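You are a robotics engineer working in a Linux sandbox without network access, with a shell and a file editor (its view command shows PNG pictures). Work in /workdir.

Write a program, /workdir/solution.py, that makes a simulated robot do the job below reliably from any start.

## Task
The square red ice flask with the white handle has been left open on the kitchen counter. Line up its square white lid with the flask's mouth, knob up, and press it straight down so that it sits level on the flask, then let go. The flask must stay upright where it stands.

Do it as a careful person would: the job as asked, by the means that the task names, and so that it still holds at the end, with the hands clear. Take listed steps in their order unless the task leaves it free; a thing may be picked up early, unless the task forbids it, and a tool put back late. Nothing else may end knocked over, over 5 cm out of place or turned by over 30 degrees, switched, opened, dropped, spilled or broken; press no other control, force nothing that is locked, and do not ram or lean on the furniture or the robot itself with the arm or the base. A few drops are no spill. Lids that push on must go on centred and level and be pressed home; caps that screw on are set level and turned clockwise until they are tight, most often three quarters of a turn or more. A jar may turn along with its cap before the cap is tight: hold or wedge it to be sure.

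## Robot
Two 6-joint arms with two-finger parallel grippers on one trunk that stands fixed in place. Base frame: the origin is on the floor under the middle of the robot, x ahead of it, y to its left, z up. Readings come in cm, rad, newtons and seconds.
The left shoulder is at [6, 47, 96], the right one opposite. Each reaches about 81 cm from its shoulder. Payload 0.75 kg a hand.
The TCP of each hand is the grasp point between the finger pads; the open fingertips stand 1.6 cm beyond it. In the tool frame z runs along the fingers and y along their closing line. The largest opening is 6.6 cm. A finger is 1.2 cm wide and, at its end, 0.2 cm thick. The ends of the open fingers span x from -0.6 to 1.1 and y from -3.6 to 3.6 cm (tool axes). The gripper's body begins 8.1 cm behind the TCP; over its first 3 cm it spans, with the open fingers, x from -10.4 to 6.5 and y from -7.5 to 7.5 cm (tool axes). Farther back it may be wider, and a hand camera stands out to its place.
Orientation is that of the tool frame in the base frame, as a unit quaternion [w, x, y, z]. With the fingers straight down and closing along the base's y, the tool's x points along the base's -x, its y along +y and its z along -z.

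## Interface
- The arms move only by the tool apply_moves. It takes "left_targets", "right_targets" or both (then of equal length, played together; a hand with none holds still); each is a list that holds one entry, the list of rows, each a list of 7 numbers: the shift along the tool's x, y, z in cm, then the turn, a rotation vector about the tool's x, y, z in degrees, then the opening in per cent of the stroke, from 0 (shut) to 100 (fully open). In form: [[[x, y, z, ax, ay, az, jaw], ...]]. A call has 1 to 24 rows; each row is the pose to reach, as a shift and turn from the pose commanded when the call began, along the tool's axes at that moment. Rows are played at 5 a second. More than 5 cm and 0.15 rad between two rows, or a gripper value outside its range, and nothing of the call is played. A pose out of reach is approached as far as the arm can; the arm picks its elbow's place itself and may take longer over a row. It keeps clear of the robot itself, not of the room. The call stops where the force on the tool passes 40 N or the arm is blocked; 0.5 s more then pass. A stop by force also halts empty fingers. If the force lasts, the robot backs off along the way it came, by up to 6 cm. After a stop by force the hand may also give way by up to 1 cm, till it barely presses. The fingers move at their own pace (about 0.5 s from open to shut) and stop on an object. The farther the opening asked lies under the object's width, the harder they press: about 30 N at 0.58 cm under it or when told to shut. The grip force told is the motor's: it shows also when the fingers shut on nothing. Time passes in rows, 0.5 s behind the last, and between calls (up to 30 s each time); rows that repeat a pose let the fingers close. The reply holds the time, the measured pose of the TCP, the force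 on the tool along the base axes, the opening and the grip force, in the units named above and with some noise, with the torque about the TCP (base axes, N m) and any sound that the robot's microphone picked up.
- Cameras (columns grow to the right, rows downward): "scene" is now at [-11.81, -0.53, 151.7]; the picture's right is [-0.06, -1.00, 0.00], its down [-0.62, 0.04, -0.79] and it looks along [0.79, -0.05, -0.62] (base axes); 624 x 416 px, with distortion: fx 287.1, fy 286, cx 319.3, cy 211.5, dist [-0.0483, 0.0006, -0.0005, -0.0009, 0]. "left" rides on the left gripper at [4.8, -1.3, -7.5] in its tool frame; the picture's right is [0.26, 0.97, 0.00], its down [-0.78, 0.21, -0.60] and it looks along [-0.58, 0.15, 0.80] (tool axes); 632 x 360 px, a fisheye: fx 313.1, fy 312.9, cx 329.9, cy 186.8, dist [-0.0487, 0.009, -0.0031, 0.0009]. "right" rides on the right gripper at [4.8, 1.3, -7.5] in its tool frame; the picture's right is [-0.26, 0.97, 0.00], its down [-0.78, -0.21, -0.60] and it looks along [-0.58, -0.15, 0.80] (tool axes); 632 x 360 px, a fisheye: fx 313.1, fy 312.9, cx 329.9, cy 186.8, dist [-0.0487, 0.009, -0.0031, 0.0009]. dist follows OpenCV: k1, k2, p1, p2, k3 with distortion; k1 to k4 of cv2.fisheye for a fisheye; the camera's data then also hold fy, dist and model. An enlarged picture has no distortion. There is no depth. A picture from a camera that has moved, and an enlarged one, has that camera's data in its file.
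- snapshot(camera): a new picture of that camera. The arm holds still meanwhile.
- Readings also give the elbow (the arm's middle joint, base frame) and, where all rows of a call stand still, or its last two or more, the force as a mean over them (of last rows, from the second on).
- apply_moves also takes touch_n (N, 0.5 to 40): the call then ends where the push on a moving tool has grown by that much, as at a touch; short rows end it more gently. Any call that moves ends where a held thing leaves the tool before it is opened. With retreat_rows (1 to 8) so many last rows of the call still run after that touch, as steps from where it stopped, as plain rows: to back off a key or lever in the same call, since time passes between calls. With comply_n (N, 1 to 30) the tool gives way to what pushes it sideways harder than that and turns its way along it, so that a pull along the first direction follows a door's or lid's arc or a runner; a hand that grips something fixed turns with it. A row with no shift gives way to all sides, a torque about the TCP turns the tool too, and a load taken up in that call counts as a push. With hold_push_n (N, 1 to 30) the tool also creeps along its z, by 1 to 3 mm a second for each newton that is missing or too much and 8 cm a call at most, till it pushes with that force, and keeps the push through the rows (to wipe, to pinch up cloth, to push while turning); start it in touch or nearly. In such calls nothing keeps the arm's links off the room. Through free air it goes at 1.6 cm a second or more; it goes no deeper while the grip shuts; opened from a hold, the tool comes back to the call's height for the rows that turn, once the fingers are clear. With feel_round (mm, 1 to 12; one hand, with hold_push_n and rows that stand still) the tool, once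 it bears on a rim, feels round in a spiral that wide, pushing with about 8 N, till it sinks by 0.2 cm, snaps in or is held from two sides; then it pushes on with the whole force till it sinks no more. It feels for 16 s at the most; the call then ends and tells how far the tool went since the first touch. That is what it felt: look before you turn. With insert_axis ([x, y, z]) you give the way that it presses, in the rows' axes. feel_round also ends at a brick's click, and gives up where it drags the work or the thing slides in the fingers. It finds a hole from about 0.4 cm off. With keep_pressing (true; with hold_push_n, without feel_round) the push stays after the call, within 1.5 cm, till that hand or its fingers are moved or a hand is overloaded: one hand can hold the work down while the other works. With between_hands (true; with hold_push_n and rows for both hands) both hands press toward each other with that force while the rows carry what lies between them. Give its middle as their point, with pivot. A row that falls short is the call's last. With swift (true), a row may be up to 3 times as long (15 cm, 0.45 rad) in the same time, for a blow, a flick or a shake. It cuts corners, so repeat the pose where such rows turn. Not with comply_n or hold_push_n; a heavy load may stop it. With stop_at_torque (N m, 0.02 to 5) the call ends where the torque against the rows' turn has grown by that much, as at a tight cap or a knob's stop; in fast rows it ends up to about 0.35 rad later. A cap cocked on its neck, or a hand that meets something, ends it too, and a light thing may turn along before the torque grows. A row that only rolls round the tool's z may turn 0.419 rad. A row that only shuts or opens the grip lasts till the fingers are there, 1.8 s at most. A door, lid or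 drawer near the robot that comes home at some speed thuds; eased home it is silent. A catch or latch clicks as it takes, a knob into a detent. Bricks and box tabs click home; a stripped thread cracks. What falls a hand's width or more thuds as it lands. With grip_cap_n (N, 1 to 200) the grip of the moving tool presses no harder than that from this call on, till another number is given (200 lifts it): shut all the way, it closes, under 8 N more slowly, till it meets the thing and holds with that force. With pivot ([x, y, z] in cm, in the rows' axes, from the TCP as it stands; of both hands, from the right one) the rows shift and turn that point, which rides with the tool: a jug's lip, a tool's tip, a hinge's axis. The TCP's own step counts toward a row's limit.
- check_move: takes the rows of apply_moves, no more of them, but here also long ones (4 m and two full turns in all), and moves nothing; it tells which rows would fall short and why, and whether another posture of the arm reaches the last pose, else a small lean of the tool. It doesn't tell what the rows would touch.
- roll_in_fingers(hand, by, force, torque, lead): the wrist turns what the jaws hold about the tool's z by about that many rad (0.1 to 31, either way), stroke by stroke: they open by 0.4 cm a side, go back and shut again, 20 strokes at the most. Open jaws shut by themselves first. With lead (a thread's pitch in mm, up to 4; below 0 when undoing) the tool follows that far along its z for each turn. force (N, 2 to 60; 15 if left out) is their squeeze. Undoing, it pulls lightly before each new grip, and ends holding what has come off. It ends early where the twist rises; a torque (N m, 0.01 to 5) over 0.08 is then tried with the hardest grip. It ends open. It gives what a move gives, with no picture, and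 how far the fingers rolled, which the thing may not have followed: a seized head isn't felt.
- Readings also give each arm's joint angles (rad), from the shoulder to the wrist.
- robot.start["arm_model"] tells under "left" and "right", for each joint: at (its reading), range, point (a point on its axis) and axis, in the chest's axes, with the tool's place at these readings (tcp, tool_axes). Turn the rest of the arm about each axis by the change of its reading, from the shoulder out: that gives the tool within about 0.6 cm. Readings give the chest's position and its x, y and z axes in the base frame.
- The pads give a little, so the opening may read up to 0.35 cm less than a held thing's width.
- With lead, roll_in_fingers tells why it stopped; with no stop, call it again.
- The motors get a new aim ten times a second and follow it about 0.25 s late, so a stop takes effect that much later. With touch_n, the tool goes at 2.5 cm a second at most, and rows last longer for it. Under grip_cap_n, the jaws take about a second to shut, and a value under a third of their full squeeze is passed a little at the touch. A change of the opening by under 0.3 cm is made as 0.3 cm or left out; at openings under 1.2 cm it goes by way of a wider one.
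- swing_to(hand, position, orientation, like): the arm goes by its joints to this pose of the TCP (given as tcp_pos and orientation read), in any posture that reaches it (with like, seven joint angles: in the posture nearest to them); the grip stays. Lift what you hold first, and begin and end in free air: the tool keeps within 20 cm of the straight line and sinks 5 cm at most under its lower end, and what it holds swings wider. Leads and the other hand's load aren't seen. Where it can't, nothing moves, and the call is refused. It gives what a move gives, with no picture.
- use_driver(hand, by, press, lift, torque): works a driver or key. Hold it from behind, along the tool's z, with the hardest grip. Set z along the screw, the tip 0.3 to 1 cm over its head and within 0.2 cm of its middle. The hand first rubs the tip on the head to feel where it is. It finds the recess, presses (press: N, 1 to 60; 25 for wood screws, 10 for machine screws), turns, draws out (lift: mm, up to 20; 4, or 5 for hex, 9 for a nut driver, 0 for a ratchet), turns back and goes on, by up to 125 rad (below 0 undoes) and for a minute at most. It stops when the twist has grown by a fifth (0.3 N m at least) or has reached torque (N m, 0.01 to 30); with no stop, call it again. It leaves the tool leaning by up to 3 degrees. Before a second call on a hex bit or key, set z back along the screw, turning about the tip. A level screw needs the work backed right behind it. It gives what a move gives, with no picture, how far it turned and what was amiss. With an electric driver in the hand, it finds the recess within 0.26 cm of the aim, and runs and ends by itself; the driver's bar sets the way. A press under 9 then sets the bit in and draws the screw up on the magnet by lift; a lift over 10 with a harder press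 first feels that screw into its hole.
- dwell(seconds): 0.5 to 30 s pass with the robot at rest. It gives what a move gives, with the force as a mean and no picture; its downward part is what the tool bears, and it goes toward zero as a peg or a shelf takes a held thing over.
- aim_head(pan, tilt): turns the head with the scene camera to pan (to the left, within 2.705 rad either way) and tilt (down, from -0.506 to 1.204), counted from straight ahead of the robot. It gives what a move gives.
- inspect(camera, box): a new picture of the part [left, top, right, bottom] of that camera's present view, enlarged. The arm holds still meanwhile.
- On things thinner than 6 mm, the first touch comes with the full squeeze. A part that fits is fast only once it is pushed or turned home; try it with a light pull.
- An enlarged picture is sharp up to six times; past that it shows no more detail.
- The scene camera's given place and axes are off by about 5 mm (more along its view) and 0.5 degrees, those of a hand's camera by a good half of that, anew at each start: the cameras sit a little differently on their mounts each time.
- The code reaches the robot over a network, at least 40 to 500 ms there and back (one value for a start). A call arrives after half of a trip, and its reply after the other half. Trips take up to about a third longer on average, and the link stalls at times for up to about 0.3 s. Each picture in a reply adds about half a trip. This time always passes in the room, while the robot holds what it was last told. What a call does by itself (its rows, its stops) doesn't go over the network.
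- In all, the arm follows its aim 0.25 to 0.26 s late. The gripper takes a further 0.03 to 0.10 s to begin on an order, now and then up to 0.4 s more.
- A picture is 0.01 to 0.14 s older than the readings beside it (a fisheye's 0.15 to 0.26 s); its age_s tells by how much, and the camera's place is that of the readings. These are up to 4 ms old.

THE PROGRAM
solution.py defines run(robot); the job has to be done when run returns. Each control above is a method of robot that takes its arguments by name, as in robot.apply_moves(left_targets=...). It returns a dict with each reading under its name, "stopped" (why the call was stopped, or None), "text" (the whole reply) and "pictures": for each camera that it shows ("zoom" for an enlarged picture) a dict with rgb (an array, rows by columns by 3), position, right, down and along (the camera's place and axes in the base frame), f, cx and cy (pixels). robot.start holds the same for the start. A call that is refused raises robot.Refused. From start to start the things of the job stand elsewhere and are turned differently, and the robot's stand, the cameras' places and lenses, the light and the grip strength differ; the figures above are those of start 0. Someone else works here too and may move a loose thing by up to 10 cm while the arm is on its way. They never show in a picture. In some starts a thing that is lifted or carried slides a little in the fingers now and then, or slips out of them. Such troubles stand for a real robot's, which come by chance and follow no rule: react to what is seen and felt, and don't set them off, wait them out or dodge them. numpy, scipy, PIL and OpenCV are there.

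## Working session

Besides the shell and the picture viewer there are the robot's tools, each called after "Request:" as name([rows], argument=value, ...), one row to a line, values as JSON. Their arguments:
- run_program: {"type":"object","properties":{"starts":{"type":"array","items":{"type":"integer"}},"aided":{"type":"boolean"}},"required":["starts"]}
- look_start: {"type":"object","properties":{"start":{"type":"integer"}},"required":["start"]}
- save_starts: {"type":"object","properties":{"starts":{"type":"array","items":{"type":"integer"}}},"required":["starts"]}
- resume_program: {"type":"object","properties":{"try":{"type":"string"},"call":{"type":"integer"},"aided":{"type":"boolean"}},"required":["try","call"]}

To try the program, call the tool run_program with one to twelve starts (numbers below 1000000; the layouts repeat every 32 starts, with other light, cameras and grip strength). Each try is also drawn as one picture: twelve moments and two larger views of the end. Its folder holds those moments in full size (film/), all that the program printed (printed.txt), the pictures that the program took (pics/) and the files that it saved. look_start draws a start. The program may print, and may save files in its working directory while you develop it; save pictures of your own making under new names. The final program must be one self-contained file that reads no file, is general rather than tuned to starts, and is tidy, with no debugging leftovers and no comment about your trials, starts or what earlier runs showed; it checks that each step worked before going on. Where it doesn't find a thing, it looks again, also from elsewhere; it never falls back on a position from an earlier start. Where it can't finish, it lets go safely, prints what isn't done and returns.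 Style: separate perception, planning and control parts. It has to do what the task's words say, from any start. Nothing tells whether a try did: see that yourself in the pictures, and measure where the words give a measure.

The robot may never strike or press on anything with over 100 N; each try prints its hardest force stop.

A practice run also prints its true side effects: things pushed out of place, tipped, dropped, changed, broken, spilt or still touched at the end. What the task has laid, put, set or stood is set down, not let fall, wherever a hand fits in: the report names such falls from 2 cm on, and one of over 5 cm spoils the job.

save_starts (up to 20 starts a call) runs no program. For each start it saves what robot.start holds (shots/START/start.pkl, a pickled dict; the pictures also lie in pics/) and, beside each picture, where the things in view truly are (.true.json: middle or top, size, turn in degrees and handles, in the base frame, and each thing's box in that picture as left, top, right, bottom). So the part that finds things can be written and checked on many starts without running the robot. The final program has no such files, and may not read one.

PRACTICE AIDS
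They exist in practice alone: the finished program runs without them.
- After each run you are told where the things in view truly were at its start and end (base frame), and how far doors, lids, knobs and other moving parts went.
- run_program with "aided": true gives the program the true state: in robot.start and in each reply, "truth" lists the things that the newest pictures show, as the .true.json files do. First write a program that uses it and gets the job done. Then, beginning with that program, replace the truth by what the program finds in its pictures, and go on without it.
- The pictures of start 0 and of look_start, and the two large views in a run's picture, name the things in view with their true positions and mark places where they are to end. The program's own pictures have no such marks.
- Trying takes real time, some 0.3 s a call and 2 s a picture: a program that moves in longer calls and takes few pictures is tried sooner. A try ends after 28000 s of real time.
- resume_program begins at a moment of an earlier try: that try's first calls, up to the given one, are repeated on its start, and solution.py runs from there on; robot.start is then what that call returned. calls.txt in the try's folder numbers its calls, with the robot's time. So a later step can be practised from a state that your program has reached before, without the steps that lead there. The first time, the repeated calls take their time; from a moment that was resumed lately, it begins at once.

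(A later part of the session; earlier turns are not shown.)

```bash
cd /workdir && cat src/a_head.py src/b_see.py src/c_find.py
```

```text
"""Close the red ice flask with its white lid.

The lid is taken by its knob, lined up over the flask's mouth under the eye of the head
camera, pressed down and let go. Where no single arm reaches both things, one arm first
sets the lid down on the counter for the other.

Lengths are in cm and angles in rad, in the base frame unless said otherwise.
"""
from dataclasses import dataclass

import cv2
import numpy as np
from scipy.spatial.transform import Rotation

# ======================================================================================
# Geometry
# ======================================================================================

UP = np.array([0.0, 0.0, 1.0])
QUARTER = np.pi / 2

COUNTER_TOP = 85.0
COUNTER_SLAB = 3.9
FLASK_HEIGHT = 15.0
FLASK_HALF = 6.8
LID_HALF = 7.1
KNOB_WIDTH = 2.65


def turn_about(axis, angle):
    """Rotation matrices about coordinate axis 0, 1 or 2, for one angle or an array of them."""
    angle = np.asarray(angle, float)
    i, j = (axis + 1) % 3, (axis + 2) % 3
    m = np.zeros(angle.shape + (3, 3))
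    m[..., axis, axis] = 1.0
    m[..., i, i] = m[..., j, j] = np.cos(angle)
    m[..., j, i] = np.sin(angle)
    m[..., i, j] = -np.sin(angle)
    return m


def to_matrix(rotvec):
    return Rotation.from_rotvec(rotvec).as_matrix()


def to_rotvec(matrix):
    return Rotation.from_matrix(matrix).as_rotvec()


def squared(matrix):
    """This rotation matrix without its rounding errors."""
    return Rotation.from_matrix(matrix).as_matrix()


def within_quarter(angle):
    """The smallest turn that is the same as this one for a square thing."""
    return (angle + QUARTER / 2) % QUARTER - QUARTER / 2


@dataclass(frozen=True)
class Pose:
    """A position and axes. A thing's position is the middle of its underside."""
    p: np.ndarray
    R: np.ndarray

    @staticmethod
    def upright(p, yaw):
        return Pose(np.array(p, float), turn_about(2, yaw))

    def __matmul__(self, other):
        return Pose(self.place(other.p), squared(self.R @ other.R))

    def place(self, points):
        return np.asarray(points) @ self.R.T + self.p

    def inverse(self):
        return Pose(-self.p @ self.R, self.R.T)

    def shifted(self, shift):
        return Pose(self.p + shift, self.R)

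    def at_height(self, z, eye):
        """This pose, moved along the line of sight from the eye till it is at that height."""
        ray = self.p - eye
        return self.shifted(ray * (z - self.p[2]) / ray[2])

    def turned(self, rotvec, pivot):
        turn = to_matrix(rotvec)
        return Pose(pivot + turn @ (self.p - pivot), turn @ self.R)

    def toward(self, other, share):
        turn = to_rotvec(self.R.T @ other.R)
        return Pose(self.p + share * (other.p - self.p), self.R @ to_matrix(share * turn))

    def distance(self, other):
        return np.linalg.norm(other.p - self.p)

    def angle(self, other):
        return np.linalg.norm(to_rotvec(self.R.T @ other.R))

    @property
    def yaw(self):
        return np.arctan2(self.R[1, 0] - self.R[0, 1], self.R[0, 0] + self.R[1, 1])

    @property
    def tilt(self):
        return np.arccos(np.clip(self.R[2, 2], -1.0, 1.0))


ORIGIN = Pose(np.zeros(3), np.eye(3))


def ring(half, z, corners, power=4):
    """A level outline: a rounded square, or with power 2 a circle."""
    angle = np.arange(corners) * 2 * np.pi / corners
    c, s = np.cos(angle), np.sin(angle)
    radius = half / (np.abs(c) ** power + np.abs(s) ** power) ** (1 / power)
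    return np.stack([radius * c, radius * s, np.full(corners, z)], 1)


def block(xs, ys, zs):
    return np.array([[x, y, z] for x in xs for y in ys for z in zs], float)


# Each shape is a list of convex parts, given by their corners.
LID_PLATE = np.vstack([ring(LID_HALF, 0.0, 24), ring(LID_HALF, 1.6, 24), ring(5.0, 2.42, 24), ring(1.42, 2.8, 24, 2)])
LID_KNOB = np.vstack([ring(1.42, 2.8, 24, 2), ring(1.42, 4.35, 24, 2), ring(1.27, 4.5, 24, 2)])
LID_SHAPE = [LID_PLATE, LID_KNOB]
FLASK_SHAPE = [np.vstack([ring(6.2, 0.0, 28), ring(FLASK_HALF, FLASK_HEIGHT, 28)])]

# The open hand, in tool axes.
HAND_FINGERS = np.vstack([block((-0.5, 0.5), (-3.6, 3.6), (1.6,)), block((-2.8, 3.0), (-6.0, 6.0), (-5.2, -8.1))])
HAND_RAIL = block((-2.8, 2.8), (-7.5, -4.0, 4.0, 7.5), (-8.1, -11.1))
HAND_CAMERA = np.vstack([block((6.6,), (-2.3, 2.3), (-8.3,)), block((2.8, 5.7), (-2.3, 2.3), (-7.1, -9.6))])
HAND_BRACKET = block((-10.4, -2.8), (-2.6, 2.6), (-9.0, -14.5))
HAND_WRIST = block((-3.3, 3.3), (-4.2, 4.2), (-11.1, -16.0, -22.0))
HAND_SHAPE = [HAND_FINGERS, HAND_RAIL, HAND_CAMERA, HAND_BRACKET, HAND_WRIST]


@dataclass(frozen=True)
class World:
    """Where the things stand, and the x of the counter's front edge."""
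    edge: float
    flask: Pose
    lid: Pose

    @property
    def seat(self):
        """The lid's pose when it closes the flask."""
        return Pose.upright(self.flask.place(FLASK_HEIGHT * UP), self.flask.yaw)

    def is_high(self, place):
        """Whether a lid there is about level with the rim or above it."""
        return place[2] > self.seat.p[2] - 2.0


class Kinematics:
    """One arm: waist, shoulder and elbow place the wrist, whose three joints meet in a point.

    Poses may come in arrays. The main angles are the heading, the upper arm's lean from
    upright and the forearm's bend from straight.
    """

    def __init__(self, start, hand):
        model = start["arm_model"][hand]
        shoulder, elbow, wrist = np.array(model["point"], float)[[1, 3, 5]]
        self.shoulder = shoulder + start["chest position"]
        self.upper = np.linalg.norm(elbow - shoulder)
        self.fore = np.linalg.norm(wrist - elbow)
        self.tool = np.linalg.norm(model["tcp"] - wrist)

    def wrist(self, p, R):
        return p - self.tool * R[..., 2] - self.shoulder

    def slack(self, p, R):
        """How far the wrist is short of the arm's full stretch."""
        return self.upper + self.fore - np.linalg.norm(self.wrist(p, R), axis=-1)

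    def within_reach(self, tool):
        """This pose, drawn toward the shoulder if it would stretch the arm out."""
        wrist = self.wrist(tool.p, tool.R)
        return tool.shifted(wrist / np.linalg.norm(wrist) * min(self.slack(tool.p, tool.R) - 0.3, 0.0))

    def main_angles(self, p, R):
        x, y, z = np.moveaxis(self.wrist(p, R), -1, 0)
        a, b = self.upper, self.fore
        d = np.clip(np.sqrt(x * x + y * y + z * z), 10.0, a + b - 1e-3)
        lean = np.arctan2(np.hypot(x, y), z) - np.arccos((a * a + d * d - b * b) / (2 * a * d))
        bend = np.arccos((d * d - a * a - b * b) / (2 * a * b))
        return np.stack([np.arctan2(y, x), lean, bend], -1)

    def forearm_axes(self, angles):
        """Axes whose z runs along the forearm and whose y is the elbow's axis."""
        return turn_about(2, angles[..., 0]) @ turn_about(1, angles[..., 1] + angles[..., 2])

    def elbow(self, angles):
        return self.shoulder + self.upper * (turn_about(2, angles[0]) @ turn_about(1, angles[1]))[:, 2]

    def pose(self, angles, R):
        """The tool's pose at these main angles, with these tool axes."""
        return Pose(self.elbow(angles) + self.fore * self.forearm_axes(angles)[:, 2] + self.tool * R[:, 2], R)

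    def wrist_angles(self, p, R):
        """The forearm's roll and the wrist's bend."""
        fingers = np.einsum("...ji,...j->...i", self.forearm_axes(self.main_angles(p, R)), R[..., 2])
        return np.arctan2(fingers[..., 1], fingers[..., 0]), np.arccos(np.clip(fingers[..., 2], -1.0, 1.0))

    def shape(self, tool):
        """The hand and the forearm as convex parts in the base frame."""
        angles = self.main_angles(tool.p, tool.R)
        forearm = Pose(self.elbow(angles), self.forearm_axes(angles))
        return [tool.place(part) for part in HAND_SHAPE] + [forearm.place(block((-4, 4), (-4.5, 4.5), (-4, self.fore)))]


# ======================================================================================
# Perception
# ======================================================================================

OUTLINE_STEP = 0.25


class View:
    """One picture with its camera."""

    def __init__(self, picture):
        self.rgb = picture["rgb"].astype(np.float32)
        self.height, self.width = self.rgb.shape[:2]
        self.position = np.array(picture["position"], float)
        self.axes = np.array([picture[k] for k in ("right", "down", "along")], float)
        self.focal = np.array([picture["f"], picture.get("fy", picture["f"])], float)
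        self.centre = np.array([picture["cx"], picture["cy"]], float)
        self.fisheye = picture.get("model") == "fisheye"
        self.dist = np.array(picture.get("dist", np.zeros(5)), float)

    def project(self, points):
        x, y, z = np.moveaxis((np.asarray(points) - self.position) @ self.axes.T, -1, 0)
        if self.fisheye:
            r = np.hypot(x, y) + 1e-9
            theta = np.arctan2(r, z)
            gain = theta / r * np.polyval(np.r_[self.dist[3::-1], 1.0], theta ** 2)
            a, b = x * gain, y * gain
        else:
            k1, k2, p1, p2, k3 = self.dist
            x, y = x / z, y / z
            r2 = x * x + y * y
            gain = np.polyval([k3, k2, k1, 1.0], r2)
            a = x * gain + 2 * p1 * x * y + p2 * (r2 + 2 * x * x)
            b = y * gain + 2 * p2 * x * y + p1 * (r2 + 2 * y * y)
        return np.stack([a, b], -1) * self.focal + self.centre

    def contains(self, pixels, margin=0.0):
        upper = np.array([self.width, self.height]) - 1 - margin
        return np.all((pixels >= margin) & (pixels <= upper), -1)

    def whiteness(self):
        return self.rgb.min(2)

    def redness(self):
        return self.rgb[..., 0] - self.rgb[..., 1:].max(2)


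def sample(image, pixels):
    """The image's values at an array of pixel positions."""
    flat = pixels.reshape(len(pixels), -1, 2).astype(np.float32)
    values = cv2.remap(image, flat, None, cv2.INTER_LINEAR, borderMode=cv2.BORDER_REPLICATE)
    return values.reshape(pixels.shape[:-1] + image.shape[2:])


def silhouette(part, pose, eye, spacing):
    """Points round a convex part's outline as seen from the eye, and the outline's direction there."""
    rays = pose.place(part) - eye
    ahead = rays.mean(0) / np.linalg.norm(rays.mean(0))
    side = np.cross(ahead, UP)
    side /= np.linalg.norm(side)
    flat = np.stack([rays @ side, rays @ np.cross(ahead, side)], 1) / np.maximum(rays @ ahead, 0.1)[:, None]
    corners = part[cv2.convexHull(flat.astype(np.float32), returnPoints=False)[:, 0]]
    sides = np.roll(corners, -1, 0) - corners
    lengths = np.linalg.norm(sides, axis=1)
    ends = np.cumsum(lengths)
    along = np.arange(spacing / 2, ends[-1], spacing)
    k = np.searchsorted(ends, along)
    directions = sides[k] / lengths[k, None]
    return corners[k] + directions * (along - ends[k] + lengths[k])[:, None], directions


def square(radius):
    return np.ones((2 * radius + 1,) * 2, np.uint8)


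def cover(view, parts, pose, grow=0):
    """A mask of the pixels that these parts hide."""
    mask = np.zeros((view.height, view.width), np.uint8)
    for part in parts:
        points, _ = silhouette(part, pose, view.position, 0.3)
        cv2.fillPoly(mask, [np.round(view.project(pose.place(points))).astype(np.int32)], 1)
    return cv2.dilate(mask, square(grow))


def arm_mask(view, parts):
    """A mask of the dark grey areas about where the arm's parts are expected."""
    smooth = cv2.blur(view.rgb, (3, 3))
    dark = (smooth.max(2) < 0.5 * np.percentile(smooth.min(2), 98)) & (np.ptp(smooth, axis=2) < 25)
    solid = cv2.morphologyEx(dark.astype(np.uint8), cv2.MORPH_OPEN, square(4))
    return cv2.dilate(solid & cover(view, parts, ORIGIN, 12), square(7))


def outline(view, shape, pose, hidden=None):
    """A shape's visible outline: points in its own axes, their pixels and the outward normals."""
    found = []
    for part in shape:
        points, directions = silhouette(part, pose, view.position, OUTLINE_STEP)
        pixels = view.project(pose.place(points))
        tangents = view.project(pose.place(points + 0.01 * directions)) - pixels
        normals = tangents[:, ::-1] * [1, -1] / (np.linalg.norm(tangents, axis=1)[:, None] + 1e-9)
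        keep = view.contains(pixels, 5)
        for other in shape:
            if other is not part:
                keep &= sample(cover(view, [other], pose, 2), pixels) == 0
        if hidden is not None:
            keep &= sample(hidden, pixels) == 0
        found.append((points[keep], pixels[keep], normals[keep]))
    return [np.concatenate(column) for column in zip(*found)]


def edge_profiles(tone, pixels, normals, reach, width):
    """How much each place along each normal looks like the end of an even, bright area."""
    steps = np.arange(-reach - width, reach + width + 1)
    across = np.linspace(-width, width, 5)
    tangents = normals[:, ::-1] * [-1, 1]
    grid = (pixels[:, None, None] + steps[:, None, None] * normals[:, None, None]
            + across[:, None] * tangents[:, None, None])
    values = sample(tone, grid)
    windows = np.lib.stride_tricks.sliding_window_view(values.mean(2), width, axis=1).mean(2)
    rough = np.lib.stride_tricks.sliding_window_view(values.std(2), width, axis=1).mean(2)
    count = 2 * reach + 1
    return windows[:, :count] - windows[:, -count:] - 2.0 * rough[:, :count]


def find_edges(tone, pixels, normals, reach, width):
    """The offset along each normal to the best edge, and that edge's strength."""
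    score = edge_profiles(tone, pixels, normals, reach + 1, width)
    rows = np.arange(len(score))
    best = score[:, 1:-1].argmax(1) + 1
    before, peak, after = (score[rows, best + k] for k in (-1, 0, 1))
    is_peak = (peak >= before) & (peak >= after)
    fraction = 0.5 * (after - before) / np.maximum(2 * peak - before - after, 1e-6)
    return best - reach - 1 + np.clip(fraction, -0.5, 0.5), np.where(is_peak, peak, 0.0)


@dataclass(frozen=True)
class Fit:
    """A pose found in a picture, the share of its visible outline that lies on an edge, and that outline's length."""
    pose: Pose
    support: float
    visible: float


def fit_shape(view, tone, shape, prior, spread, reaches, pivot=None, hidden=None):
    """Move a shape till its outline lies on the picture's edges.

    The pose may stray from the prior by about `spread`: three shifts, then three turns about
    the pivot. `reaches` tells, round by round, how many pixels away edges are sought.
    """
    pivot = prior.p if pivot is None else pivot
    spread = np.asarray(spread, float)

    def posed(x):
        return prior.turned(x[3:] * spread[3:], pivot).shifted(x[:3] * spread[:3])

    x = np.zeros(6)
    support = 0.0
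    for reach in reaches:
        points, pixels, normals = outline(view, shape, posed(x), hidden)
        if len(points) < 15:
            return Fit(prior, 0.0, 0.0)
        offsets, strength = find_edges(tone, pixels, normals, reach, 2 if reach < 5 else 4)
        edges = pixels + offsets[:, None] * normals
        trust = np.clip((strength - 4.0) / 20.0, 0.0, 1.0)

        def misses(x):
            return np.sum((view.project(posed(x).place(points)) - edges) * normals, 1)

        slopes = np.stack([misses(x + 1e-3 * e) - misses(x) for e in np.eye(6)], 1) / 1e-3
        for scale in np.geomspace(reach, max(reach / 5, 0.6), 5):
            miss = misses(x)
            weight = trust / (1 + (miss / scale) ** 2) ** 2 / (2 * scale) ** 2
            normal_matrix = slopes.T @ (slopes * weight[:, None]) + np.eye(6)
            x = x - np.linalg.solve(normal_matrix, slopes.T @ (weight * miss) + x)
        support = float(np.mean((np.abs(misses(x)) < 1.2) & (trust > 0.2)))
    return Fit(posed(x), support, OUTLINE_STEP * len(points))


def find_counter_edge(view):
    """The x where the stone slab begins above the red cabinets, or None."""
    x, y = np.meshgrid(np.arange(35.0, 75.0, 0.1), np.arange(-45.0, 45.0, 1.0), indexing="ij")
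    pixels = view.project(np.stack([x, y, np.full_like(x, COUNTER_TOP - COUNTER_SLAB)], -1))
    profile = np.median(sample(view.whiteness() - view.redness(), pixels), 1)
    means = np.convolve(profile, np.ones(20) / 20, "valid")
    rise = means[20:] - means[:-20]
    return float(x[rise.argmax() + 20, 0]) if rise.max() > 15 else None


def guess_flasks(view, edge):
    """Rough places of large, strongly red things that stand on the counter, likeliest first."""
    x, y = np.meshgrid(np.arange(edge, edge + 60.0, 0.5), np.arange(-70.0, 70.0, 0.5), indexing="ij")
    pixels = view.project(np.stack([x, y, np.full_like(x, COUNTER_TOP)], -1))
    red = (view.redness() > 0.5 * view.rgb[..., 0] + 5).astype(np.float32)
    mask = ((sample(red, pixels) > 0.5) & view.contains(pixels)).astype(np.uint8)
    mask = cv2.morphologyEx(mask, cv2.MORPH_OPEN, np.ones((3, 3), np.uint8))
    mask = cv2.morphologyEx(mask, cv2.MORPH_CLOSE, np.ones((11, 11), np.uint8))     # across the handle
    count, labels, stats, _ = cv2.connectedComponentsWithStats(mask)
    guesses = []
    for k in sorted(range(1, count), key=lambda k: -stats[k, cv2.CC_STAT_AREA])[:2]:
        if stats[k, cv2.CC_STAT_AREA] > 200:
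            points = np.stack([x[labels == k], y[labels == k]], 1)
            away = points.mean(0) - view.position[:2]
            away /= np.linalg.norm(away)
            aside = np.array([-away[1], away[0]])
            depth = points @ away
            middle = depth.min() + 0.97 * FLASK_HALF
            foot = points[depth < middle + 2.0] @ aside
            guesses.append(np.r_[middle * away + 0.5 * (foot.min() + foot.max()) * aside, COUNTER_TOP])
    return guesses


def guess_lids(view, edge):
    """Rough places of even, white patches of the lid's size, on the counter or at the rim's height, likeliest first."""
    x, y = np.meshgrid(np.arange(edge - 12.0, edge + 42.0, 0.5), np.arange(-75.0, 75.0, 0.5), indexing="ij")
    radius = np.hypot(*np.mgrid[-11:11.1:0.5, -11:11.1:0.5])

    def mean_over(image, area):
        return cv2.filter2D(image, -1, area.astype(np.float32) / area.sum())

    guesses = []
    for level in (COUNTER_TOP, COUNTER_TOP + FLASK_HEIGHT):
        pixels = view.project(np.stack([x, y, np.full_like(x, level + 1.3)], -1))
        white = sample(view.whiteness(), pixels) * view.contains(pixels)
        inside = mean_over(white, radius < 6.0)
        uneven = np.sqrt(np.maximum(mean_over(white ** 2, radius < 6.0) - inside ** 2, 0.0))
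        score = inside - uneven - mean_over(white, (radius > 9.0) & (radius < 11.0))
        score[(x < edge - 2.0) | (x > edge + 32.0)] = 0.0
        for _ in range(3):
            best = np.unravel_index(score.argmax(), score.shape)
            if score[best] > 10:
                guesses.append((score[best], np.array([x[best], y[best], level])))
            score[np.hypot(x - x[best], y - y[best]) < 10.0] = 0.0
    return [place for _, place in sorted(guesses, key=lambda guess: -guess[0])]


# How far a fit may stray from where a thing is expected: along x, y, z, then about them.
STANDING = (2.0, 2.0, 1.0, 0.01, 0.01, 0.3)
SLIDING = (2.0, 2.0, 0.03, 0.002, 0.002, 0.3)
LYING = (2.0, 2.0, 1.0, 0.03, 0.03, 0.3)
HELD = (1.0, 1.0, 0.6, 0.06, 0.06, 0.12)
FROM_THE_HAND = (1.0, 1.0, 1.0, 0.07, 0.07, 0.07)

SEARCHES = ((40, 30, 20, 10, 5, 3, 3), (10, 5, 3, 3))
# The support from which a fit is believed. White things behind the lid take some of it.
LIKELY, SURE = 0.55, 0.7


def best_fit(view, tone, shape, priors, spread, pivot, hidden):
    fits = [fit_shape(view, tone, shape, prior, spread, search, pivot, hidden) for prior in priors for search in SEARCHES]
    return max(fits, key=lambda fit: fit.support)


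def any_way_round(pose):
    """A square thing's pose, turned in steps through a quarter turn."""
    return [pose.turned(yaw * UP, pose.p) for yaw in np.arange(4) * QUARTER / 4]


def round_about(pose, step):
    """A pose and its neighbours along each axis."""
    return [pose] + [pose.shifted(step * way * [1.0, 1.0, 0.6]) for way in np.vstack([np.eye(3), -np.eye(3)])]


def fit_flask(view, priors, spread, hidden):
    return best_fit(view, view.redness(), FLASK_SHAPE, priors, spread, None, hidden)


def fit_lid(view, priors, spread, pivot=None, hidden=None):
    """Fit the lid, and start afresh from round about the result while that leaves doubt."""
    fit = best_fit(view, view.whiteness(), LID_SHAPE, priors, spread, pivot, hidden)
    for step in (1.6, 1.0, 0.6):
        if fit.support < 0.93:
            centre = priors[0] if len(priors) == 1 and step > 1.0 else fit.pose
            other = best_fit(view, view.whiteness(), LID_SHAPE, round_about(centre, step), spread, pivot, hidden)
            fit = other if other.support > fit.support + 0.02 else fit
    return fit


def misfit(thing, goal):
    """How far a square thing is from its goal: sideways, in its turn, and in its tilt."""
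    return np.linalg.norm((thing.p - goal.p)[:2]), abs(within_quarter(thing.yaw - goal.yaw)), thing.tilt


def is_within(thing, goal, tolerance):
    return bool(np.all(np.array(misfit(thing, goal)) < tolerance))
```

```bash
cd /workdir && cat src/d_plan.py src/e_arm.py
```

```text
# ======================================================================================
# Planning
# ======================================================================================
# A way is a list of stations. A station is a lid's place with the heading and pitch of the
# hand that would hold its knob there. Each entry may be an array, with one entry an option.

GRIP_HEIGHT = 3.9       # where the fingers' middle line crosses the knob, above the lid's underside
GRIP_LEAD = 0.3         # how far beyond the TCP it does so
LIFT = 3.0              # the gap under a carried lid
PASSING = 19.0          # how far from the flask's middle the lid rises
HIGH_ROAD = COUNTER_TOP + FLASK_HEIGHT + 3.0
PITCHES = np.radians([19, 22, 25, 28, 31, 35, 40, 45, 50])
LOOKING_PITCH = np.radians(45)
MOST_TIP = np.radians(20)
RELAY_COST = 4.0
HOPELESS = 1e3

HAND_POINTS = np.vstack(HAND_SHAPE)
LID_POINTS = ring(LID_HALF, 0.0, 16)


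def tool_at(lid_p, heading, pitch):
    """The tool's position and axes at a station. The hand's camera is below the fingers."""
    R = turn_about(2, heading) @ turn_about(1, QUARTER + np.asarray(pitch))
    return lid_p + GRIP_HEIGHT * UP - GRIP_LEAD * R[..., 2], R


def station_of(tool):
    x, y, z = fingers = tool.R[:, 2]
    return tool.p - GRIP_HEIGHT * UP + GRIP_LEAD * fingers, np.arctan2(y, x), np.arcsin(-z)


def eased(arm, lid_p, heading, pitch, flattest):
    """This station, with a flatter pitch where the arm would be nearly stretched out."""
    for _ in range(7):
        tight = arm.slack(*tool_at(lid_p, heading, pitch)) < 4.0
        pitch = np.where(tight, np.maximum(pitch - 0.05, flattest), pitch)
    return lid_p, heading, pitch


def way_in(arm, lid_p, heading, pitch):
    """An empty hand's way to the knob: high up, a look from afar, a close look, and there."""
    ahead = turn_about(2, heading)[..., 0]
    far = lid_p - 7.0 * ahead + 6.0 * UP
    high = far - 6.0 * ahead + np.maximum(HIGH_ROAD - far[..., 2:], 2.0) * UP
    steep = np.maximum(pitch, LOOKING_PITCH)
    return [eased(arm, high, heading, steep, pitch), eased(arm, far, heading, steep, pitch),
            (lid_p - 2.0 * ahead + 2.2 * UP, heading, pitch), (lid_p, heading, pitch)]


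def way_over(arm, world, start, goal, heading, pitch, turn, lift):
    """The lid's way: lifted, under way, over the goal, and there. It changes its level well beside the flask."""
    lifted, over = start + lift * UP, goal + LIFT * UP
    climb = (over - lifted)[..., 2:]
    out = (start - world.flask.p) * [1, 1, 0]
    beside = lifted - out * np.maximum(1.0 - PASSING / (np.linalg.norm(out, axis=-1, keepdims=True) + 1e-6), 0.0)
    middle = np.select([climb > 5.0, climb < -5.0], [beside + climb * UP, over - climb * UP], 0.5 * (lifted + over))
    first, second = (np.linalg.norm((middle - end)[..., :2], axis=-1) for end in (lifted, over))
    return [(lifted, heading, pitch),
            eased(arm, middle, heading + turn * first / (first + second + 1e-6), pitch, pitch - MOST_TIP),
            (over, heading + turn, pitch), (goal, heading + turn, pitch)]


def along(way):
    """Tool positions and axes at and between a way's stations (axes: option, step)."""
    count = len(way)
    blend = np.stack([np.interp(np.arange(3 * count - 2) / 3, np.arange(count), row) for row in np.eye(count)], 1)
    places, headings, pitches = (np.stack(column, 1) for column in zip(*way))
    return tool_at(blend @ places, headings @ blend.T, pitches @ blend.T)


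def placed(points, p, R):
    return points @ np.swapaxes(R, -1, -2) + p[..., None, :]


def flask_distance(flask, points):
    """How far points are from the flask, with room for its handle on any side."""
    local = (points - flask.p) @ flask.R
    x, y, z = np.abs(local[..., 0]), np.abs(local[..., 1]), local[..., 2]

    def prism(half, corner, low, high):
        aside = np.hypot(np.maximum(x - half + corner, 0), np.maximum(y - half + corner, 0)) - corner
        return np.hypot(np.maximum(aside, 0), np.maximum(np.maximum(low - z, z - high), 0))

    return np.minimum(prism(FLASK_HALF, 3.7, 0.0, FLASK_HEIGHT), prism(8.0, 4.3, 8.5, 13.0))


def penalty(value, fine, limit):
    """0 while the value is on the good side of `fine`, rising to 4 at the limit, hopeless beyond."""
    excess = np.maximum((value - fine) / (limit - fine), 0.0)
    return 4.0 * excess ** 2 + HOPELESS * (excess > 1.0)


def posture_cost(arm, world, p, R):
    """The cost of tool poses (axes: option, step): stretch, wrist singularity, flask and counter."""
    roll, bend = arm.wrist_angles(p, R)
    camera = placed(HAND_CAMERA, p, R)
    headroom = np.maximum(camera[..., 2] - COUNTER_TOP, world.edge - 1.0 - camera[..., 0])
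    slack = arm.slack(p, R).min(1)
    return (2.0 * penalty(slack, 5.5, 0.6) + 3.0 * penalty(slack, 3.0, 0.6)
            + penalty(bend.min(1), 0.35, 0.08) + penalty(bend.max(1), 1.5, 1.9)
            + penalty(np.abs(roll).max(1), 1.5, 2.4)
            + 2.0 * penalty(flask_distance(world.flask, placed(HAND_POINTS, p, R)).min((1, 2)), 3.0, 0.7)
            + 2.0 * penalty(headroom.min((1, 2)), 2.5, 0.6))


def carry_cost(arm, world, start, yaw, goal, heading, pitch, turn, holding):
    """The cost of taking, carrying and leaving the lid, for each option."""
    carried = along(way_over(arm, world, start, goal, heading, pitch, turn, 0.0 if holding else LIFT)[:-1])
    ways = [carried, along(way_in(arm, goal, heading + turn, pitch))]
    if not holding:
        ways.append(along(way_in(arm, start, heading, pitch)))
    p, R = (np.concatenate(column, 1) for column in zip(*ways))

    grip_p, grip_R = tool_at(start, heading, pitch)
    rim_in_tool = (placed(LID_POINTS, start, turn_about(2, yaw)) - grip_p[:, None]) @ grip_R
    gaps = flask_distance(world.flask, placed(rim_in_tool[:, None], *carried)).min(2)
    return (posture_cost(arm, world, p, R)
            + 2.0 * penalty(gaps.min(1), np.minimum(2.5, gaps[:, 0]), np.minimum(0.7, gaps[:, 0] - 0.5))
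            + penalty(np.maximum(np.abs(heading), np.abs(heading + turn)), 1.05, 1.5)
            + ((pitch - np.radians(38)) / 0.4) ** 2 + 0.5 * turn ** 2)


def combinations(*values):
    """Every combination of the values' entries, as one array each."""
    picks = np.meshgrid(*[np.arange(len(v)) for v in values], indexing="ij")
    return [np.asarray(v)[pick.ravel()] for v, pick in zip(values, picks)]


@dataclass(frozen=True)
class Carry:
    """One hand takes the lid from this heading and pitch, turns it and sets it down at the goal."""
    hand: str
    heading: float
    pitch: float
    turn: float
    goal: Pose
    closes: bool
    cost: float


def heading_to(arm, place):
    return np.arctan2(place[1] - arm.shoulder[1], place[0] - arm.shoulder[0])


def in_range(arm, places):
    return np.linalg.norm(places - arm.shoulder, axis=-1) < arm.upper + arm.fore + arm.tool - 1.0


def best_carry(arms, world, goal):
    """The cheapest way to bring the lid to the goal, or None."""
    lid, best = world.lid, None
    for hand, arm in arms.items():
        if not in_range(arm, np.array([goal.p, lid.p])).all():
            continue
        start, yaw, end, heading, pitch, turn = combinations(
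            [lid.p], [lid.yaw], [goal.p], heading_to(arm, lid.p) + np.radians(np.arange(-70, 71, 4)), PITCHES,
            within_quarter(goal.yaw - lid.yaw) + QUARTER * np.array([-1, 0, 1]))
        cost = carry_cost(arm, world, start, yaw, end, heading, pitch, turn, False)
        k = cost.argmin()
        if cost[k] < (best.cost if best else HOPELESS):
            closes = goal.distance(world.seat) < 0.1
            best = Carry(hand, heading[k], pitch[k], turn[k], Pose.upright(goal.p, lid.yaw + turn[k]), closes, cost[k])
    return best


def counter_spots(world, gap=1.0):
    """Places along the counter's front where the lid lies clear of the flask, and the cost of their risk."""
    inset, y = combinations([3.0, 4.0, 5.5, 7.0, 9.0], np.arange(-43.0, 43.0, 1.5))
    places = np.stack([world.edge + inset, y, np.full_like(y, world.flask.p[2])], 1)
    free = flask_distance(world.flask, places) > LID_HALF + gap
    return places[free], 2.0 * penalty(inset[free], 6.5, 2.9)


def rim_spots(arms, world):
    """Places where the lid rests on the rim, a little toward either arm, and the cost of their risk."""
    shift, heading = combinations([2.5, 3.5, 4.5], [heading_to(arm, world.seat.p) for arm in arms.values()])
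    return world.seat.p - shift[:, None] * turn_about(2, heading)[..., 0], 1.0 + penalty(shift, 2.0, 4.6)


def relay_spots(arms, world):
    """Poses that both arms reach and from which one can close the flask, with that cost, cheapest first."""
    spots = []
    for place, risk in zip(*map(np.concatenate, zip(counter_spots(world), rim_spots(arms, world)))):
        if not all(in_range(arm, place) for arm in arms.values()):
            continue
        for arm in (arm for arm in arms.values() if in_range(arm, world.seat.p)):
            start, end, heading, last, pitch = combinations(
                [place], [world.seat.p], heading_to(arm, place) + np.radians(np.arange(-30, 21, 10)),
                heading_to(arm, world.seat.p) + np.radians([-20, -10, 0, 10, 20]), PITCHES[:7])
            yaw = world.flask.yaw - (last - heading)
            cost = risk + carry_cost(arm, world, start, yaw, end, heading, pitch, last - heading, False)
            if not world.is_high(place):
                rims = placed(LID_POINTS, start + 10.0 * UP, turn_about(2, yaw))
                cost += 2.0 * penalty(flask_distance(world.flask, rims).min(1), 2.5, 0.7)
            if cost.min() < HOPELESS:
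                spots.append((cost.min(), Pose.upright(place, yaw[cost.argmin()])))
    return sorted(spots, key=lambda spot: spot[0])


def plan_carry(arms, world):
    """The next carry: onto the flask, or to a spot from where that is much easier. None if there is none."""
    best = best_carry(arms, world, world.seat)
    total = best.cost if best else HOPELESS
    if not best or (total > RELAY_COST and not world.is_high(world.lid.p)):
        for cost, spot in relay_spots(arms, world)[:20]:
            if cost + RELAY_COST >= total:
                break
            carry = best_carry(arms, world, spot)
            if carry and carry.cost + cost + RELAY_COST < total:
                best, total = carry, carry.cost + cost + RELAY_COST
    return best


def plan_parking(hand, arm, world, heading, pitch):
    """The easiest carry of the held lid to the counter, so far from the flask that it may have been moved."""
    lid = world.lid
    places, risks = counter_spots(world, 13.0)
    start, yaw, spot, heading, pitch, turn = combinations(
        [lid.p], [lid.yaw], np.arange(len(places)), [heading], [pitch], np.radians(np.arange(-45, 46, 15)))
    cost = (risks[spot] + 0.05 * np.linalg.norm(places[spot] - start, axis=1)
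            + carry_cost(arm, world, start, yaw, places[spot], heading, pitch, turn, True))
    k = cost.argmin()
    return Carry(hand, heading[k], pitch[k], turn[k], Pose.upright(places[spot[k]], lid.yaw + turn[k]), False, cost[k])


# ======================================================================================
# Control: one arm
# ======================================================================================

OPEN, SHUT = 100.0, 0.0
FAST, SLOW = 2.0, 0.6                               # cm a row

# Waist, shoulder and elbow stay this far beyond their command while they turn up or down.
LAG_RISING = np.array([-0.002, 0.006, 0.0])
LAG_FALLING = np.array([0.002, 0.043, 0.014])
STANDSTILL = np.array([0.0008, 0.0015, 0.004])      # a smaller step doesn't count as a turn
JOINT_STIFFNESS = np.array([21500.0, 21500.0, 30000.0])     # N cm / rad
WRIST_STIFFNESS = 30000.0

REST_POSTURE = [-0.1, -0.45, 0.0, 1.9, 0.05, 1.15, -0.1]


class Setback(Exception):
    """A step went wrong in a way that a fresh look and a new attempt can mend."""


class Arm:
    """Moves one hand, making up for the play in its joints and for the errors of its readings.

    Poses given to it and `tool` are as the head camera sees them; `reading` and `command` are
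    as the motors count.
    """

    def __init__(self, robot, hand):
        self.robot, self.hand = robot, hand
        self.model = Kinematics(robot.start, hand)
        self.offset, self.twist = np.zeros(3), np.eye(3)
        self.jaw = OPEN
        self.read(robot.start)
        self.command = self.holding_command()

    def read(self, reply):
        w, x, y, z = reply[f"{self.hand}_orientation"]
        self.reading = Pose(np.array(reply[f"{self.hand}_tcp_pos"], float), Rotation.from_quat([x, y, z, w]).as_matrix())
        self.gap = reply[f"{self.hand}_finger_gap"]
        self.push = reply[f"{self.hand}_wrist_force"][2]

    @property
    def tool(self):
        return Pose(self.reading.p - self.offset, self.reading.R @ self.twist.T)

    @property
    def shape(self):
        return self.model.shape(self.tool)

    def calibrate(self, tool):
        """Take note that the tool has been seen at this pose."""
        self.offset, self.twist = self.reading.p - tool.p, squared(tool.R.T @ self.reading.R)

    def play(self, commands):
        """Run through these commands. False if the robot stopped the arm on the way."""
        poses = []
        for last, command in zip([self.command] + commands, commands):
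            count = int(max(last.distance(command) / 3.5, last.angle(command) / 0.12)) + 1
            poses += [last.toward(command, (k + 1) / count) for k in range(count)]
        for first in range(0, len(poses), 24):
            steps = [self.command.inverse() @ pose for pose in poses[first:first + 24]]
            rows = [[*step.p.tolist(), *np.degrees(to_rotvec(step.R)).tolist(), self.jaw] for step in steps]
            reply = self.robot.apply_moves(**{f"{self.hand}_targets": [rows]})
            self.read(reply)
            self.command = self.holding_command() if reply["stopped"] else self.command @ steps[-1]
            if reply["stopped"]:
                return False
        return True

    def command_for(self, angles, lag, R):
        """The command under which the main joints, with this lag, stand at these angles and the tool at R."""
        model = self.model
        return model.pose(angles - lag, model.forearm_axes(angles - lag) @ model.forearm_axes(angles).T @ R)

    def holding_command(self):
        """The command that the robot holds after a stop: it just bears the arm's weight."""
        angles = self.model.main_angles(self.reading.p, self.reading.R)
        return self.command_for(angles, 0.5 * (LAG_RISING + LAG_FALLING), self.reading.R)

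    def commands_to(self, goal, pace):
        """Commands that lead the reading straight to the goal. A joint takes up its play before it turns back."""
        model, last = self.model, self.reading
        angles = model.main_angles(last.p, last.R)
        lag = angles - model.main_angles(self.command.p, self.command.R)
        trim = self.command_for(angles, lag, last.R).R.T @ self.command.R
        count = int(max(last.distance(goal), 25.0 * last.angle(goal)) / pace) + 1
        commands, turned_at = [], angles
        for k in range(count):
            pose = model.within_reach(self.reading.toward(goal, (k + 1) / count))
            ahead = model.main_angles(pose.p, pose.R)
            rising, falling = ahead > turned_at + STANDSTILL, ahead < turned_at - STANDSTILL
            new_lag = np.where(rising, np.minimum(lag, LAG_RISING), np.where(falling, np.maximum(lag, LAG_FALLING), lag))
            if np.abs(new_lag - lag).max() > 0.015:
                commands.append(self.command_for(angles, new_lag, last.R @ trim))
            commands.append(self.command_for(ahead, new_lag, pose.R @ trim))
            turned_at = np.where(rising | falling, ahead, turned_at)
            last, angles, lag = pose, ahead, new_lag
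        return commands

    def move(self, target, pace=FAST):
        """Go straight to the target. Near full stretch the joints' friction alone can stop a call."""
        goal = Pose(target.p + self.offset, target.R @ self.twist)
        holding = self.jaw == SHUT
        for _ in range(5):
            arrived = self.play(self.commands_to(goal, pace))
            if holding and not self.holds_knob():
                raise Setback("the lid has slipped out of the fingers")
            if arrived:
                return
        raise Setback(f"the {self.hand} arm is blocked")

    def settle(self, target):
        """Go to a near target and trim what is left over sideways."""
        for _ in range(3):
            self.move(target, SLOW)
            if np.all(np.abs(self.tool.p - target.p) < [0.12, 0.12, 0.7]):
                return

    def bear(self, force):
        """Push straight down with about this force. Each joint is wound up by its share, so nothing slides."""
        model, tool = self.model, self.reading
        angles = model.main_angles(tool.p, tool.R)
        out = turn_about(2, angles[0])[:, 0]
        levers = np.array([0.0, (tool.p - model.shoulder) @ out, (tool.p - model.elbow(angles)) @ out])
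        lag = LAG_RISING * [0, 1, 1] - force * levers / JOINT_STIFFNESS
        droop = to_matrix(force * model.tool * np.cross(UP, tool.R[:, 2]) / WRIST_STIFFNESS)
        command = self.command_for(angles, lag, droop @ tool.R)
        return self.play([self.command.toward(command, share) for share in (0.25, 0.5, 0.75, 1.0, 1.0, 1.0)])

    def touch_down(self):
        """Sink gently till what the hand holds rests on something."""
        for _ in range(6):
            height = self.reading.p[2]
            self.bear(4.0)
            if height - self.reading.p[2] < 0.25:
                return
        raise Setback("the lid finds nothing to rest on")

    def grip(self, jaw):
        self.jaw = jaw
        self.play([self.command] * 4)

    def holds_knob(self):
        return self.jaw == SHUT and abs(self.gap - KNOB_WIDTH) < 0.5

    def let_go(self):
        """Take the load off, then open."""
        self.bear(-4.0)
        self.grip(OPEN)

    def rest_pose(self):
        place = np.array([38.0, 1.05 * self.model.shoulder[1], 112.0])
        return Pose(place, turn_about(1, QUARTER + np.radians(60)))

    def lookout_pose(self, edge):
        """A pose from which the hand's camera looks along the counter from this arm's side."""
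        side = np.sign(self.model.shoulder[1])
        return Pose(np.array([edge - 2.0, 30.0 * side, 113.0]), turn_about(2, -0.8 * side) @ turn_about(1, QUARTER + np.radians(72)))

    def swing_to_rest(self):
        """Go by the joints to a pose out of the head camera's way, with the wrist the right way round."""
        rest = self.rest_pose()
        x, y, z, w = Rotation.from_matrix(rest.R).as_quat().tolist()
        try:
            reply = self.robot.swing_to(hand=self.hand, position=rest.p.tolist(), orientation=[w, x, y, z], like=REST_POSTURE)
        except self.robot.Refused:
            self.move(rest)
        else:
            self.read(reply)
            self.command = self.holding_command() if reply["stopped"] else rest
```

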